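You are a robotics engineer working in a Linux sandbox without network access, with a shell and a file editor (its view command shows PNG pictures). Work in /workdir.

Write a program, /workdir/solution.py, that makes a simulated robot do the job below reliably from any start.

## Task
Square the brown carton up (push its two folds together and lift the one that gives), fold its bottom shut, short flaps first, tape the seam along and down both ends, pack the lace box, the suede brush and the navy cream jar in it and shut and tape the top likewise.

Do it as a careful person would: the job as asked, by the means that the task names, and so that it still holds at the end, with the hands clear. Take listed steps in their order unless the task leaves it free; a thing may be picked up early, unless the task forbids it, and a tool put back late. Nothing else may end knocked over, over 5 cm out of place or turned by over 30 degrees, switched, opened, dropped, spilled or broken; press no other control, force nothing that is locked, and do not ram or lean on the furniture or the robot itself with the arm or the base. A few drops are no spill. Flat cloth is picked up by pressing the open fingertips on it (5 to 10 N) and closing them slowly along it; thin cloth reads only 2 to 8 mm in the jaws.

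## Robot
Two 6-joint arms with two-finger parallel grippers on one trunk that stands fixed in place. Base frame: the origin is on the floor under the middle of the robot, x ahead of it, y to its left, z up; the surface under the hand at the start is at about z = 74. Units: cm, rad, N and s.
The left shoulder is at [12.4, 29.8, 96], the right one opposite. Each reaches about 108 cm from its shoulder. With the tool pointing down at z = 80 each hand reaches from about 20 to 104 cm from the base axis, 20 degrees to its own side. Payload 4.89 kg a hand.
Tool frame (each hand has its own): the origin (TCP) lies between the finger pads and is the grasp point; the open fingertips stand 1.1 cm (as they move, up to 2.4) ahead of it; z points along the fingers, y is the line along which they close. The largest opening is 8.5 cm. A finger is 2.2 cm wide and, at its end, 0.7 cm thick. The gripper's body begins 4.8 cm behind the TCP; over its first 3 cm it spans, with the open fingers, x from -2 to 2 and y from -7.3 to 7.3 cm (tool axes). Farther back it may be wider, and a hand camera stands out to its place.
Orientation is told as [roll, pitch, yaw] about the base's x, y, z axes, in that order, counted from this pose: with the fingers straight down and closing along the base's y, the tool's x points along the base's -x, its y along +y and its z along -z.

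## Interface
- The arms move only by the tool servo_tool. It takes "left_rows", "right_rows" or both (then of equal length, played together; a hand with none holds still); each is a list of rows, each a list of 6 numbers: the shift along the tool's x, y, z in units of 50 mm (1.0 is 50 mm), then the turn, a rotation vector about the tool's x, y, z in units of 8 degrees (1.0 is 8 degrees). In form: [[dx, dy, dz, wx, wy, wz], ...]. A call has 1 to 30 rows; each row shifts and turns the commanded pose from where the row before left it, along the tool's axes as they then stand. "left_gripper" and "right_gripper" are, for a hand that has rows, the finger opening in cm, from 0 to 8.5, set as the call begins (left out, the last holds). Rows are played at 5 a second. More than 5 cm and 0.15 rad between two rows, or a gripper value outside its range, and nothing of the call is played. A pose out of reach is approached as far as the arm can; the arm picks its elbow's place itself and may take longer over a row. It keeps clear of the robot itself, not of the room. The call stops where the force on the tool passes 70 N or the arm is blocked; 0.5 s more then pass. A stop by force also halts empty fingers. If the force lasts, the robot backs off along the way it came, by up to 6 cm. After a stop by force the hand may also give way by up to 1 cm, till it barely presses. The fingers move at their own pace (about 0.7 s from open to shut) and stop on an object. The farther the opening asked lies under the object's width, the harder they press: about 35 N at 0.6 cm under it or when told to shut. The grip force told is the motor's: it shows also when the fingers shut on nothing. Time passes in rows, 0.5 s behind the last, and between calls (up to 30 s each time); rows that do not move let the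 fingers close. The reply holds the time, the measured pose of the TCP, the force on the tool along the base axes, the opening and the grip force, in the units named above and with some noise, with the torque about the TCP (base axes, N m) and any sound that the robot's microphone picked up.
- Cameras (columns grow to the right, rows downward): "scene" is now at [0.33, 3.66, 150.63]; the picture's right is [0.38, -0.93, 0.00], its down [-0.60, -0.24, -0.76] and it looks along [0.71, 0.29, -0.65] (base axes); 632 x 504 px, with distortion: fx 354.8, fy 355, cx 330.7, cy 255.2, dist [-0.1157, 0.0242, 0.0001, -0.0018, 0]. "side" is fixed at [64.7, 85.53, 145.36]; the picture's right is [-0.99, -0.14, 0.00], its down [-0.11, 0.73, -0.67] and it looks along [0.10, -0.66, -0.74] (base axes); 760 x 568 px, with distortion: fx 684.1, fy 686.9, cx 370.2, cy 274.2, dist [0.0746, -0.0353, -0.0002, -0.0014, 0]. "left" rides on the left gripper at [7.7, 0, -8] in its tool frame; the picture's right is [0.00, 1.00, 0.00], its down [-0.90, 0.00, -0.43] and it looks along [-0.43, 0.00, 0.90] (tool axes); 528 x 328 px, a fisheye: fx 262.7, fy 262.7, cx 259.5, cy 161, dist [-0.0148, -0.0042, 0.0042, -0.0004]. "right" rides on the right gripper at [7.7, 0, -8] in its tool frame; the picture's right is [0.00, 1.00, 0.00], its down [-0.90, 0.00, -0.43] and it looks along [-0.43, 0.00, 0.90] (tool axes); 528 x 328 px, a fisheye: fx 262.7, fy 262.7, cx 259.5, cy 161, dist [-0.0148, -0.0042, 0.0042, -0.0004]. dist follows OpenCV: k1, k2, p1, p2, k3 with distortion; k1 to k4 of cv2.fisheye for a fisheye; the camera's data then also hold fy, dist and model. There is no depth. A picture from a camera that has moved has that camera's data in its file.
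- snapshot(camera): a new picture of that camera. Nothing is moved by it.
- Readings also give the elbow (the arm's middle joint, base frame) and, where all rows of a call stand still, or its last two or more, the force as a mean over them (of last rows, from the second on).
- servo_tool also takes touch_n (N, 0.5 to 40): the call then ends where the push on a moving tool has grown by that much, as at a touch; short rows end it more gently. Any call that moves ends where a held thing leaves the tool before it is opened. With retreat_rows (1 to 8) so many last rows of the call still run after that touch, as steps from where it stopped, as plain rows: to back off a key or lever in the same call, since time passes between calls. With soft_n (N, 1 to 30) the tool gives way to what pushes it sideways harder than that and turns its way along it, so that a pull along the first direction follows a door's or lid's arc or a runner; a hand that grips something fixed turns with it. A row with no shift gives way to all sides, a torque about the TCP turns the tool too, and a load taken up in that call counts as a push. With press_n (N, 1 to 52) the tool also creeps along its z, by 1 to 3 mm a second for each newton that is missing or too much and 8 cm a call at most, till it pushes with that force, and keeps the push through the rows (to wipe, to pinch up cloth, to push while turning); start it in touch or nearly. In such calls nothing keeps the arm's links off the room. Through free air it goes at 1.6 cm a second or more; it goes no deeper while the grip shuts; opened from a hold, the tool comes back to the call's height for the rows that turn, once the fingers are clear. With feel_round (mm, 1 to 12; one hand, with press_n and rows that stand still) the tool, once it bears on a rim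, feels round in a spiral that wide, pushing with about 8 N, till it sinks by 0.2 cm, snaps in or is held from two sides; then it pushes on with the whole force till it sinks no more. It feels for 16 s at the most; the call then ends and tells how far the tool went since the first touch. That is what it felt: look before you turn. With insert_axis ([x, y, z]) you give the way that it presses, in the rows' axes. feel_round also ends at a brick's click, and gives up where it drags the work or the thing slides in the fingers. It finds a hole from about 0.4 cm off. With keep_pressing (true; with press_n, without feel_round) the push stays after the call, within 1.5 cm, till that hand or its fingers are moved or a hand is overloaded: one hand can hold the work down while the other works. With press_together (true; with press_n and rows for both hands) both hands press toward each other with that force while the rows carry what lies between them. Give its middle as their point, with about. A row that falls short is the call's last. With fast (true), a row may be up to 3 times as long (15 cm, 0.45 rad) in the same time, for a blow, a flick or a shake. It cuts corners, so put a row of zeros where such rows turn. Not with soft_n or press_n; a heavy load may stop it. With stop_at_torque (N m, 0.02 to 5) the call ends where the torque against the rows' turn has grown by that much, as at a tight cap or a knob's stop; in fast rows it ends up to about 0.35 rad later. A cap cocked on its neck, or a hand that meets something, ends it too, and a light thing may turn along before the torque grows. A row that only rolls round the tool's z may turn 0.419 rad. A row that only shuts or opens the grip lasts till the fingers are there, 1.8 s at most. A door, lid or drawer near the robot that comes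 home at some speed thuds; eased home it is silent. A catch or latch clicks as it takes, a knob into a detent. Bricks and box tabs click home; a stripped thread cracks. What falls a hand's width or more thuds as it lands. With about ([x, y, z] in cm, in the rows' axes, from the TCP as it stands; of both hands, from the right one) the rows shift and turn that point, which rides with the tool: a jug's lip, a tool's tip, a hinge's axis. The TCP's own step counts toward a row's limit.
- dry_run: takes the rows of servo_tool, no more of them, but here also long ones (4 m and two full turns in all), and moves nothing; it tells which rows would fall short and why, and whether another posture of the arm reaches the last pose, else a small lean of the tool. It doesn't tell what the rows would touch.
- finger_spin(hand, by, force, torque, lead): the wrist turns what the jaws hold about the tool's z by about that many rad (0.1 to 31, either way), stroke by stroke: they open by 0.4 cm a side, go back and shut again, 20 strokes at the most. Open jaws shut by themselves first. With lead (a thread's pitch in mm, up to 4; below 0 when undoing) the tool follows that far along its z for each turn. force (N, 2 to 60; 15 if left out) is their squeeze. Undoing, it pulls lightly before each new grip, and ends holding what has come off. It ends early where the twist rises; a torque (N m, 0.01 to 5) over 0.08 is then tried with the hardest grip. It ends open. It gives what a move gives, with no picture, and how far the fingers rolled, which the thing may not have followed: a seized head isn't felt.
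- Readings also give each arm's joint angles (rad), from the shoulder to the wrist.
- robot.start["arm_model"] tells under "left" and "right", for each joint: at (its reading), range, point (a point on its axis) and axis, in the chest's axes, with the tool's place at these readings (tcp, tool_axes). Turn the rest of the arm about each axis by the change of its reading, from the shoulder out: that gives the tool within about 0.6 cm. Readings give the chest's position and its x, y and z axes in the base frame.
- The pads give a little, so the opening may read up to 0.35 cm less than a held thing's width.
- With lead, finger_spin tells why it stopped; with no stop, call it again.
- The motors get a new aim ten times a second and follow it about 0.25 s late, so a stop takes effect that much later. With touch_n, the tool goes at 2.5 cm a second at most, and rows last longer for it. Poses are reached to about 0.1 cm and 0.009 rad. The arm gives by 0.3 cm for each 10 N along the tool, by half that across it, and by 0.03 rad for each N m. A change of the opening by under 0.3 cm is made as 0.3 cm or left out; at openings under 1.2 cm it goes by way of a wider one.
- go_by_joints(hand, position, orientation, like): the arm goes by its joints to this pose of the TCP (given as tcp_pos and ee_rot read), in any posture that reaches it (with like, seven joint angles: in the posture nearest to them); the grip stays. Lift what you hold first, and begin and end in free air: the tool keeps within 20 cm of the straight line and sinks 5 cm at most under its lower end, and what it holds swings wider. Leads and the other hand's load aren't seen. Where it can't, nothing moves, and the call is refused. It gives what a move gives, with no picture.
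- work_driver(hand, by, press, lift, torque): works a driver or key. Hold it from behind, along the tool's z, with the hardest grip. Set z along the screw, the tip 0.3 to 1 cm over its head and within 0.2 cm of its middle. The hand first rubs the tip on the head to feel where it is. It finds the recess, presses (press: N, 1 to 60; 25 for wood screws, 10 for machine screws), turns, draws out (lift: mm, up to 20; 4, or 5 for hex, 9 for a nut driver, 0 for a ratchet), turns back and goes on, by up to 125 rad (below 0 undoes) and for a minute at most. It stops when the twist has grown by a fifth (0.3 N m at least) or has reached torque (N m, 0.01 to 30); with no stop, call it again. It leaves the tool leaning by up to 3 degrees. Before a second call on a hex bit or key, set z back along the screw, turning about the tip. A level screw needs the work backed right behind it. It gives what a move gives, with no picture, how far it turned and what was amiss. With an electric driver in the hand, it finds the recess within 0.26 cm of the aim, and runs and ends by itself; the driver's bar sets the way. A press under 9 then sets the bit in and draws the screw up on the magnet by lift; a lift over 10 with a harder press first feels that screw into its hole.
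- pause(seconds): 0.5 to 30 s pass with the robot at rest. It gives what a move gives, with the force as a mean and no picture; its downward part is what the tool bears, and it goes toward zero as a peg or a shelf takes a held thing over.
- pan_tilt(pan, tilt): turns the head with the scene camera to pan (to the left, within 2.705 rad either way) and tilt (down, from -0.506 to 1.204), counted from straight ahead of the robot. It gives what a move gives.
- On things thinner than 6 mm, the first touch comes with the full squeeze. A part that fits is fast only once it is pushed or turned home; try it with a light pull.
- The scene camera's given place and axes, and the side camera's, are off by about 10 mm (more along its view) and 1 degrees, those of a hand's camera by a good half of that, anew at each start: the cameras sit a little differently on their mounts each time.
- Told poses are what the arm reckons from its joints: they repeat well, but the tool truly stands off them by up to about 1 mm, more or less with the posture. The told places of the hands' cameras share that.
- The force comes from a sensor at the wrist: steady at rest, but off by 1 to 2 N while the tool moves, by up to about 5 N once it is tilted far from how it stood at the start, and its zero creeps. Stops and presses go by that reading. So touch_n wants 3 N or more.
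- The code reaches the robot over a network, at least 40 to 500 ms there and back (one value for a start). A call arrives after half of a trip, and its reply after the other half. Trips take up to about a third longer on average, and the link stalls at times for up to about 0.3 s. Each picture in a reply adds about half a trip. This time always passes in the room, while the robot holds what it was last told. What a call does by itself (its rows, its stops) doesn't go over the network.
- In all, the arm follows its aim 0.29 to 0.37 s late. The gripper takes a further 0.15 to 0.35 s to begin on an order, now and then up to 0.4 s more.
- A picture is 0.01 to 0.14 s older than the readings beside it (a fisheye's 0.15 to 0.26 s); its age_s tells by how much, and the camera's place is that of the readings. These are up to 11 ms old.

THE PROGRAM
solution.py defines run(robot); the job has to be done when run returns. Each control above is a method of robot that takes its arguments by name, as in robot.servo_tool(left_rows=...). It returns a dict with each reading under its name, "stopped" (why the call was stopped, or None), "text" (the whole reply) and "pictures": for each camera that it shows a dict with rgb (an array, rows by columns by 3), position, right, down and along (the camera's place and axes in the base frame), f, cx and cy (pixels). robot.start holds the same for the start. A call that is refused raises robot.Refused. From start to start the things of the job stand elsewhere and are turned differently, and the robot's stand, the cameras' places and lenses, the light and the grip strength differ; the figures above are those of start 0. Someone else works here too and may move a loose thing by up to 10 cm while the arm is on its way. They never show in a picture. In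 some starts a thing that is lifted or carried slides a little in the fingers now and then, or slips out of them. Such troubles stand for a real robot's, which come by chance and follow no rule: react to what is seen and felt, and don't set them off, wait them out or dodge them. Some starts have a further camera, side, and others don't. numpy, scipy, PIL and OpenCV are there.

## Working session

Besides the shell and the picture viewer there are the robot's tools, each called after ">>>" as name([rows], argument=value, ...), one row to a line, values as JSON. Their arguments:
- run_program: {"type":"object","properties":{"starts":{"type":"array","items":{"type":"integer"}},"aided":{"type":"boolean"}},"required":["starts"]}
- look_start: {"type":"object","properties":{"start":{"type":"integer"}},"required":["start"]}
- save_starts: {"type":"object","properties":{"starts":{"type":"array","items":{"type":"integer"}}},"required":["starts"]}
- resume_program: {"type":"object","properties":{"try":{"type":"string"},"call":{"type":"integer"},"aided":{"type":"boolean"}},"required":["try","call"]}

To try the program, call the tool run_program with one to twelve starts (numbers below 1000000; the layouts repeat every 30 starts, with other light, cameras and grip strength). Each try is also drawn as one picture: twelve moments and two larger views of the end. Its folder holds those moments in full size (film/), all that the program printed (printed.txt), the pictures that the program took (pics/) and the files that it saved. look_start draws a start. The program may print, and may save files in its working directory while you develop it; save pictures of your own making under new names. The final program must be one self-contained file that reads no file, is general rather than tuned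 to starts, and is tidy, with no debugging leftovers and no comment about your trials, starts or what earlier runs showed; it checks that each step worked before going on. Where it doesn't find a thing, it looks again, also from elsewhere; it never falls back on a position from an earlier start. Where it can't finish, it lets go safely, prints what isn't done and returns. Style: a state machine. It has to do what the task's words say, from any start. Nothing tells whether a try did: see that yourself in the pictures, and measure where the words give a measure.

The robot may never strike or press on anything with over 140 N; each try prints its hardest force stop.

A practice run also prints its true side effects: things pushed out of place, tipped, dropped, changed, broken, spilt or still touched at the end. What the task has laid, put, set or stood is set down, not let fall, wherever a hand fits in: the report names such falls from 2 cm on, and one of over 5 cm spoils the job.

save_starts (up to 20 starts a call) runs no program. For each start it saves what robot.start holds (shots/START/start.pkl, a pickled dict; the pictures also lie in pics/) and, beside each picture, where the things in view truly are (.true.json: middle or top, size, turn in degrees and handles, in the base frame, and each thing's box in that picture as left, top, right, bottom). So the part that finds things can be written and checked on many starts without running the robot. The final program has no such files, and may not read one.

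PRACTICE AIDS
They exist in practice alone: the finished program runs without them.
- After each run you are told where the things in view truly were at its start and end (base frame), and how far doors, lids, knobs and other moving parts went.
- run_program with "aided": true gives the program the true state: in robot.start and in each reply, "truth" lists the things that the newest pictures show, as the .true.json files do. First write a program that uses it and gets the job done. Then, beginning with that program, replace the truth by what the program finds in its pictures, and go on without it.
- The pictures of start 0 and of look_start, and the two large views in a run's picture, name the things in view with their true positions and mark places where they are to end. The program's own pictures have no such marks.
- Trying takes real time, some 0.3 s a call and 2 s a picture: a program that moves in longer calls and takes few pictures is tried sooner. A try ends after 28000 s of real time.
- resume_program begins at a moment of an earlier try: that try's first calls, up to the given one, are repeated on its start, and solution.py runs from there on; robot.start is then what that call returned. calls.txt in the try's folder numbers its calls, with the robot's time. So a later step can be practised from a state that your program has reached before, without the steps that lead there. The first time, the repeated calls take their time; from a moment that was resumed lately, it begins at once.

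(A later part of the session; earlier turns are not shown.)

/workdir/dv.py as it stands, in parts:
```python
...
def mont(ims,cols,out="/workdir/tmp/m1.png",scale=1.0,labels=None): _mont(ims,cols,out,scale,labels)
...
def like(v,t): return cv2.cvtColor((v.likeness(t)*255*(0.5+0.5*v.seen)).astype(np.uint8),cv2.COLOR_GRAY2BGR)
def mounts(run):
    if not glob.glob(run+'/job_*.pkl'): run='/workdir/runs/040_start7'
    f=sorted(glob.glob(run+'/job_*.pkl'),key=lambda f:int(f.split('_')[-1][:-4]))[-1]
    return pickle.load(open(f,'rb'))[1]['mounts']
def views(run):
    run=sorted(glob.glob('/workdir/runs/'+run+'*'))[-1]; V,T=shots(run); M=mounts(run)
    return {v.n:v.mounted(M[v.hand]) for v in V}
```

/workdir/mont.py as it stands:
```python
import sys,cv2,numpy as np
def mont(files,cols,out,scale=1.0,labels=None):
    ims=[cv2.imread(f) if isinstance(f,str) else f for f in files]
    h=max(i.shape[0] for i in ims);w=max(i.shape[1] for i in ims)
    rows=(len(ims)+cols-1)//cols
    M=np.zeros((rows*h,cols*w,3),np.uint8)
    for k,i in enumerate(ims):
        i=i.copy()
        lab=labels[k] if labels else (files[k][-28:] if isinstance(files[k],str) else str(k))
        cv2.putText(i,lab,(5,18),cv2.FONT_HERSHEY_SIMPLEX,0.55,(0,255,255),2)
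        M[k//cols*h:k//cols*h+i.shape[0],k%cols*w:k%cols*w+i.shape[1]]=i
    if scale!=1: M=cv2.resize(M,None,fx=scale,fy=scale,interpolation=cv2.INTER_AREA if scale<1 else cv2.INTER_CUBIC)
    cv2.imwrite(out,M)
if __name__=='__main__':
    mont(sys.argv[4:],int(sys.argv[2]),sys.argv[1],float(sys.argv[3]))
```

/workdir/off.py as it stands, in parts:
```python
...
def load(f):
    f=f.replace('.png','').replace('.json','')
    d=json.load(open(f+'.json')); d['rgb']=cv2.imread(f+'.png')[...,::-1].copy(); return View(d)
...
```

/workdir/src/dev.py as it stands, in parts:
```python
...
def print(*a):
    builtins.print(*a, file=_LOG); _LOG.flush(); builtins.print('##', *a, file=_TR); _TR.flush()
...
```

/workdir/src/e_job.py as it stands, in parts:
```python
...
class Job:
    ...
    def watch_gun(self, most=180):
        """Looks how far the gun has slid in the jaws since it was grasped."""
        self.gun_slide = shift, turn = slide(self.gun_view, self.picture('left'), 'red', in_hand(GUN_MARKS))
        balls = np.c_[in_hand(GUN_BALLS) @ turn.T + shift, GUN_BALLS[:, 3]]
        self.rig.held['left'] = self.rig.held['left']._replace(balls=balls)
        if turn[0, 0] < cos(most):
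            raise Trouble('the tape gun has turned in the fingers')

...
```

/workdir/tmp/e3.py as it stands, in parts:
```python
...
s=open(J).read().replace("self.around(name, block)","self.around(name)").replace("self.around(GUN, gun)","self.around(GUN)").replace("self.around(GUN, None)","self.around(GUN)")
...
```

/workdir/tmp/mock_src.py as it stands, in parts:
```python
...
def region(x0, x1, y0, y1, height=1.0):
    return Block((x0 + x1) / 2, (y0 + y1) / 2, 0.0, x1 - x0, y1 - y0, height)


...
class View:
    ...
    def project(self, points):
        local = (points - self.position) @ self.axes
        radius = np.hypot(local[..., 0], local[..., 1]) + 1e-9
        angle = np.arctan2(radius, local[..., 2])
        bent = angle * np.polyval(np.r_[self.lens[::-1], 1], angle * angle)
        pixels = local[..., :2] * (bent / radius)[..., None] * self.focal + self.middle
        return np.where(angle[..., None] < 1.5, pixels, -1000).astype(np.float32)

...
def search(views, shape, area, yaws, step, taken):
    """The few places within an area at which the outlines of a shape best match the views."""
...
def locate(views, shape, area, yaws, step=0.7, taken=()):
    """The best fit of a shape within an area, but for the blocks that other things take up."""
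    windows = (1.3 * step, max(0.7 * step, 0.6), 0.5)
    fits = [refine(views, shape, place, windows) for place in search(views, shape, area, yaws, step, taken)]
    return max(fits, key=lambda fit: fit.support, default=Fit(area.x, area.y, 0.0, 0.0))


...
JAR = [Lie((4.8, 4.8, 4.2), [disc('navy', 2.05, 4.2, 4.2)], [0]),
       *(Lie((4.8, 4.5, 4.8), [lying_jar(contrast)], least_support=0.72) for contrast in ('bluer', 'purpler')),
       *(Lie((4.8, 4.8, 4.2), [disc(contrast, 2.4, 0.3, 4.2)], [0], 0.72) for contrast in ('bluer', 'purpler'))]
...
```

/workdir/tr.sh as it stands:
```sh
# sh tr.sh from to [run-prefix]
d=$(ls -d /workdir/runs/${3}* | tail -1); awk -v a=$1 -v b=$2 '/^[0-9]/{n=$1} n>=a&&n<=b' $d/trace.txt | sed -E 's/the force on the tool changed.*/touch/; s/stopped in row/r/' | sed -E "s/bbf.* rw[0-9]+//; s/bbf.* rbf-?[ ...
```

```bash
cd /workdir && sh tr.sh 309 322 062_start141 200; sh tr.sh 363 369 062_start141 200; cat runs/06*/trace.txt | grep -E "watch_gun.*PIC" | grep -oE "gun\([0-9.,-]+\)-?[0-9]+/[0-9]+" | awk -F'[,)/]' '$3>103 && $4<-50 {print $4"/"$5}' | sort | uniq -c
```

```text
309 t854 take_gun:1470>grasp_gun:1441 17 L(74.0,59.0,77.0) F(1.0,0.3,-0.8) o6.0 R(70.1,32.5,86.4) F(1.2,-3.8,12.1) o0.0 
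310 t856 take_gun:1470>grasp_gun:1443>grip:256 1 L(74.0,59.1,77.0) F(2.6,0.1,2.0) o2.2 R(70.1,32.5,86.4) F(-0.8,-2.3,11.9) o0.0 
311 t857 take_gun:1470>grasp_gun:1449 3 L(74.1,59.1,77.4) F(0.9,0.2,-5.0) o2.2 R(70.1,32.5,86.4) F(-1.3,-3.2,11.9) o0.0 
312 grasp_gun:1450> PIC left  box(71.8,35.9,76.0)1/0 inside(69.4,31.8,74.8)-88/ brush(71.8,29.8,76.5)-179/8 jar(64.3,33.6,76.6)-27/5 gun(82.2,62.3,77.2)10/1
313 t860 take_gun:1470>grasp_gun:1451 5 L(74.0,59.0,84.0) F(1.3,0.3,-4.8) o2.3 R(70.1,32.5,86.4) F(-1.6,-3.4,12.3) o0.0 
## [313 t860 cpu53] tape top shut (69.6,32.1,1.4) 
314 t867 tape:1501>T 30 L(74.6,59.8,112.1) F(-0.4,0.1,-5.0) o2.3 R(70.1,32.5,86.4) F(-1.4,-3.0,11.8) o0.0 
315 t869 tape:1501>T 3 L(75.8,61.0,108.2) F(0.0,0.1,-4.8) o2.3 R(70.1,32.5,86.4) F(-1.4,-3.0,11.5) o0.0 
316 watch_gun:1455> PIC left  box(71.8,35.9,76.0)1/0 inside(69.4,31.8,74.8)-88/ brush(71.8,29.8,76.5)-179/8 jar(64.3,33.6,76.6)-27/5 gun(78.1,53.2,104.8)-77/94
## tape: the tape gun has turned in the fingers
317 t883 recover:1782>put_back:1230>T 30 L(72.0,57.7,93.8) F(1.6,0.4,-4.9) o2.2 R(70.1,32.5,86.4) F(-1.6,-3.2,11.9) o0.0 
318 t885 recover:1782>put_back:1230>T 6 L(74.3,59.1,84.0) F(1.5,0.7,-5.3) o2.2 R(70.1,32.5,86.4) F(-1.3,-3.3,11.8) o0.0 
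319 watch_gun:1455> PIC left  box(71.8,35.9,76.0)1/0 inside(69.4,31.8,74.8)-88/ brush(71.8,29.8,76.5)-179/8 jar(64.3,33.6,76.6)-27/5 gun(82.4,62.4,83.6)10/2
320 t887 put_back:1233>put:1219>T 2 L(74.3,59.1,82.6) F(1.4,0.5,-5.2) o2.2 R(70.1,32.5,86.4) F(-1.5,-3.2,11.6) o0.0 
321 t891 recover:1782>put_back:1233>put:1220 14 L(74.2,59.1,77.3) F(1.8,0.5,-2.8) o2.2 R(70.1,32.5,86.6) F(-0.7,-3.3,6.1) o0.0 STOP r 13 (left hand): touch
322 t892 put_back:1233>put:1224>grip:256 1 L(74.2,59.1,77.4) F(1.6,0.4,-1.0) o6.0 R(70.1,32.5,86.6) F(-1.0,-3.6,6.3) o0.0 
363 t987 take_gun:1470>grasp_gun:1449 3 L(75.5,59.0,77.4) F(0.9,0.4,-4.7) o2.2 R(70.2,32.5,86.3) F(-0.8,-3.0,10.4) o0.0 
364 grasp_gun:1450> PIC left  box(71.8,35.9,76.0)1/0 inside(69.4,31.8,74.8)-88/ brush(71.8,29.8,76.5)-179/8 jar(64.3,33.5,76.6)-27/5 gun(83.5,62.0,77.2)9/1
365 t989 take_gun:1470>grasp_gun:1451 5 L(75.5,59.0,83.9) F(1.3,0.1,-5.3) o2.2 R(70.2,32.5,86.3) F(-1.0,-3.5,10.2) o0.0 
## [365 t989 cpu72] tape top shut (69.5,31.9,1.3) 
366 t1002 tape:1501>T 30 L(75.1,59.5,117.5) F(0.1,0.2,-5.3) o2.2 R(70.2,32.5,86.3) F(-0.8,-3.3,10.1) o0.0 
367 t1005 tape:1501>T 13 L(75.9,60.8,108.2) F(0.4,0.2,-4.7) o2.2 R(70.2,32.5,86.3) F(-0.6,-3.2,10.6) o0.0 
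368 watch_gun:1455> PIC left  box(71.8,35.9,76.0)1/0 inside(69.4,31.8,74.8)-88/ brush(71.8,29.8,76.5)-179/8 jar(64.3,33.5,76.6)-27/5 gun(76.1,52.9,104.8)-89/89
369 t1008 tape:1504 5 L(75.9,60.7,107.2) F(0.4,0.3,-5.0) o2.2 R(70.2,32.5,86.3) F(-0.9,-3.4,9.9) o0.0 
      1 -70/98
      1 -77/94
      1 -79/92
      1 -80/92
      1 -81/94
      1 -83/92
      3 -84/90
      1 -84/91
      1 -84/92
     10 -85/90
      1 -85/91
      4 -86/90
      4 -87/90
      2 -87/91
     11 -88/90
      3 -88/91
      1 -89/89
      3 -89/90
```

```bash
cd /workdir && cat > tmp/j1.py <<'EOF'
from dv import *
V=views('062_start134'); ims=[];L=[]
name='navy cream jar'
for n,v in V.items():
    if n>50 or v.hand!='left': continue
    t=np.array([64.4,8.8,78.2]); px=v.project(t[None])[0]
    f=locate([v],JAR[0].shape,region(55,75,0,18),[0])
    print(n,v.who[-40:],px,np.array(f))
    if 30<px[0]<498 and 10<px[1]<320:
        x,y=int(px[0]),int(px[1]); pad=lambda im:cv2.copyMakeBorder(im,50,50,50,50,0)[y:y+100,x:x+100]
        ims.append(cv2.resize(np.vstack([pad(v.rgb[...,::-1].copy()),pad(like(v,'navy'))]),None,fx=1.5,fy=1.5)); L.append('%d %.2f'%(n,f.support))
mont(ims,8,labels=L)
for ns in ((11,13,15,17),):
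    print(locate([V[n] for n in ns if n in V],JAR[0].shape,region(58.7,102,-25,60),[0]))
EOF
PYTHONPATH=. python3 tmp/j1.py
```

```text
Traceback (most recent call last):
  File "/workdir/tmp/j1.py", line 1, in <module>
    from dv import *
  File "/workdir/dv.py", line 3, in <module>
    for f in ('a_geometry','b_robot','c_vision','d_things'): exec(open(f'/workdir/src/{f}.py').read())
                                                             ~~~~^^^^^^^^^^^^^^^^^^^^^^^^^^^^^^^^^^^^^
  File "<string>", line 11, in <module>
ModuleNotFoundError: No module named 'cv2'
```

```bash
cd /workdir && export PYTHONPATH=.:$PYTHONPATH && python3 tmp/j1.py; cat > tmp/gs.py <<'EOF'
import glob,pickle,re
for r in sorted(glob.glob('runs/06[02]_*')+glob.glob('runs/056_*')):
    F=[]
    for f in sorted(glob.glob(r+'/job_*.pkl'),key=lambda f:int(f.split('_')[-1][:-4])):
        try: st,d,aim,held,last=pickle.load(open(f,'rb'))
        except Exception: continue
        if st=='tape': F.append(last['left_grasp_force'])
    T=open(r+'/trace.txt').read().split('\n'); out=[]; rows=0
    for i,l in enumerate(T):
        if l.startswith('##') and '] tape' in l: rows=0; first=True
        m=re.match(r'\d+ t\d+ tape:\d+>travel:\d+ (\d+)',l)
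        if m: rows+=int(m[1])
        m=re.search(r'tape:\d+>watch_gun.*PIC.*gun\([^)]*\)(-\d+)/(\d+)',l) or re.search(r'watch_gun.*PIC.*gun\([^)]*\)(-[6-9]\d)/(\d\d)',l)
        if m: out.append('%s/%s(%d)'%(m[1],m[2],rows))
    slips=sum('slipped' in l for l in T)
    print(r[5:],F,*out,'slips',slips)
EOF
python3 tmp/gs.py
```

```text
11 survey:980>picture:365 [90.13 61.88] [64.17  8.95  0.    0.55]
13 survey:980>picture:365 [178.47 358.16] [65.  9.  0.  0.]
15 survey:980>picture:365 [322.9  253.02] [64.8   8.54 -0.    0.  ]
18 survey:980>picture:365 [420.73 137.33] [64.18  9.01  0.    0.75]
20 look:886>picture:867>picture:365 [318.88 233.18] [64.33  8.92 -0.    0.88]
22 look:886>picture:867>picture:365 [339.29 313.36] [65.  9.  0.  0.]
24 look:886>picture:867>picture:365 [480.1  217.07] [65.03 10.17  0.    0.5 ]
26 look:886>picture:867>picture:365 [470.66 -41.8 ] [65.  9.  0.  0.]
28 look:886>picture:867>picture:365 [497.84 296.93] [65.  9.  0.  0.]
42 survey:980>picture:365 [96.49 68.13] [64.17  8.96 -0.    0.5 ]
44 survey:980>picture:365 [183.14 356.84] [65.  9.  0.  0.]
46 survey:980>picture:365 [320.89 246.18] [64.32  8.66 -0.    0.77]
49 survey:980>picture:365 [413.68 133.54] [64.26  8.97  0.    0.95]
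Fit(x=np.float64(64.15760302147096), y=np.float64(8.942717504059805), yaw=np.float64(0.0003787178353169303), support=np.float64(0.375))
056_start30 [39.6, 40.3] -88/91(40) -88/90(40) slips 1
056_start32 [35.8, 35.7] -86/90(41) -89/90(40) slips 0
056_start33 [21.8, 21.7] -85/91(41) -89/90(41) slips 0
056_start37 [31.9, 32.0] -87/90(33) -89/90(36) slips 0
056_start38 [41.3, 42.3] -85/91(41) -88/91(41) slips 0
056_start50 [21.6, 21.9] -80/94(40) -88/91(40) slips 0
056_start52 [28.1, 27.3] -87/90(38) -90/90(34) slips 0
056_start54 [22.9, 23.3] -88/90(34) -89/90(40) slips 1
056_start55 [21.4, 21.8] -87/90(34) -88/90(41) slips 0
056_start59 [39.9, 39.2] -88/90(41) -89/90(49) slips 0
056_start69 [] slips 0
056_start70 [] slips 0
060_start120 [26.9, 26.6] -85/91(40) -87/91(40) slips 0
060_start121 [28.3, 27.7] -84/91(41) -88/91(41) slips 1
060_start122 [23.7, 23.6] -85/90(32) -88/91(40) slips 0
060_start123 [39.0, 38.6] -84/90(33) -89/90(41) slips 0
060_start124 [32.6, 32.9] -84/90(42) -88/90(47) slips 0
060_start125 [33.6, 33.2] -85/90(34) -88/90(42) slips 0
060_start126 [34.0, 34.1] -87/90(33) -88/90(33) slips 0
060_start127 [25.1, 24.9] -79/92(41) -83/92(39) slips 0
060_start128 [31.2, 31.2] -85/90(42) -87/90(41) slips 0
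060_start129 [40.7] -80/92(42) slips 1
060_start130 [25.2, 25.2] -85/90(33) -87/90(33) slips 0
060_start131 [22.4, 23.3] -86/90(35) -84/92(35) slips 0
062_start132 [20.2, 20.7] -86/90(41) -88/90(41) slips 1
062_start133 [36.2, 35.7] -85/90(39) -88/90(43) slips 0
062_start134 [32.8, 32.8] -85/90(35) -89/90(35) slips 1
062_start135 [32.1, 32.1] -85/90(41) -87/91(41) slips 0
062_start136 [29.5, 29.7] -86/90(40) -88/90(38) slips 1
062_start137 [41.6, 42.0] -85/90(40) -88/91(40) slips 0
062_start138 [28.6, 28.5] -85/90(34) -88/90(33) slips 0
062_start139 [43.6, 43.9] -84/90(33) -88/90(33) slips 0
062_start140 [37.5, 37.8] -85/90(44) -81/94(45) slips 0
062_start141 [29.5, 28.8, 29.8, 30.0] -86/90(33) -77/94(33) -70/98(40) -89/89(43) slips 0
062_start142 [40.0, 39.5] -87/90(31) -89/90(28) slips 0
062_start143 [35.5, 35.9] -88/90(42) -88/90(44) slips 1
```

```bash
cd /workdir && export PYTHONPATH=.:$PYTHONPATH && cat > tmp/j2.py <<'EOF'
from dv import *
V=views('062_start134'); v=V[20]; area=region(58.7,102.7,-25,60)
print(search([v],JAR[0].shape,area,[0],0.7,()), locate([v],JAR[0].shape,area,[0]))
d=pickle.load(open('runs/062_start134/job_32.pkl','rb'))[1]; print(d['edge'],d['mounts'],d['things'])
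print(mounts('runs/062_start134'))
mont([v.rgb[...,::-1].copy(),like(v,'navy'),V[18].rgb[...,::-1].copy(),like(V[18],'navy')],2)
EOF
python3 tmp/j2.py
```

```text
[array([64.3,  8.6,  0. ]), array([65.7, 10. ,  0. ]), array([65.7,  7.2,  0. ])] Fit(x=np.float64(64.33530934650958), y=np.float64(8.922055847785796), yaw=np.float64(0.00014779076646542072), support=np.float64(0.875))
67.00000000000027 {'left': array([ 0.56,  0.35,  0.33, -0.46, -0.29, -0.28]), 'right': array([ 0.51, -0.16, -0.61, -0.48,  0.56,  0.4 ])} {'lace box': ('Block', (np.float64(93.39168143909951), np.float64(17.8084066501941), np.float64(96.5112165779492), 8.5, 4.2, 2.6)), 'suede brush': ('Block', (np.float64(80.4442240845142), np.float64(6.712250026430901), np.float64(51.66575678205945), 10.0, 3.6, 4.0))}
{'left': array([ 0.57,  0.3 ,  0.37, -0.47, -0.31, -0.26]), 'right': array([ 0.56, -0.17, -0.61, -0.52,  0.49,  0.45])}
```

View /workdir/tmp/m1.png

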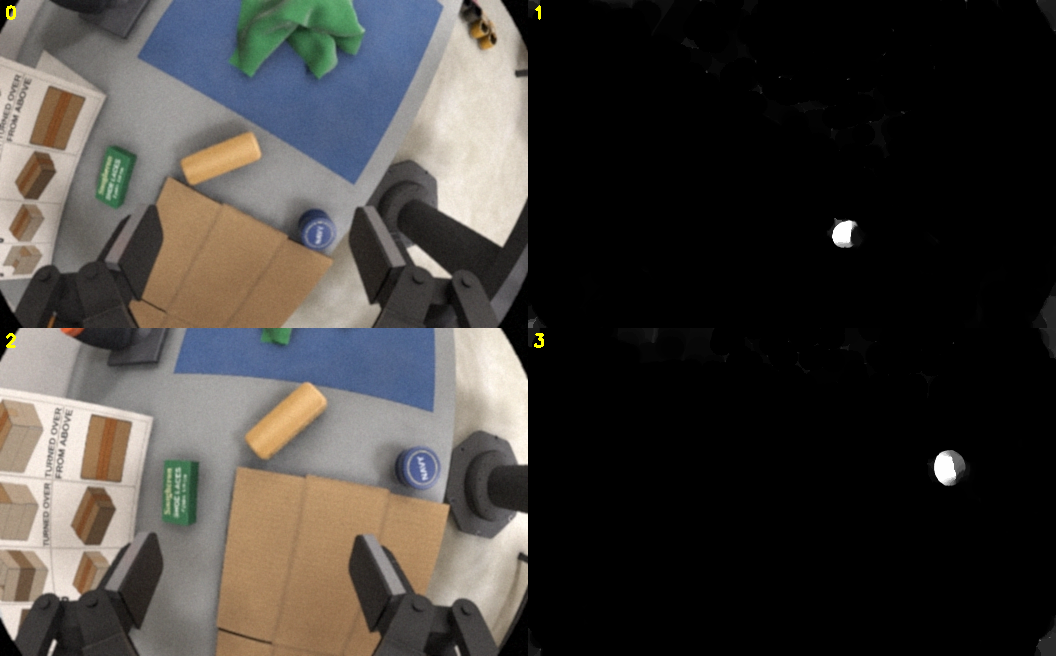

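```bash
cd /workdir && ls && wc -l src/*.py
```

```text
b.sh
cam.py
clean.sh
dv.py
ed.py
kin.py
last.py
lg.sh
lib0.py
log.txt
mock.py
mode.sh
mont.py
off.py
old
pics
runs
shots
solution.py
src
start0
tmp
tr.sh
truth.py
v.py
   167 src/a_geometry.py
   212 src/b_robot.py
   248 src/c_vision.py
   173 src/d_things.py
    83 src/dev.py
  1018 src/e_job.py
  1901 total
```

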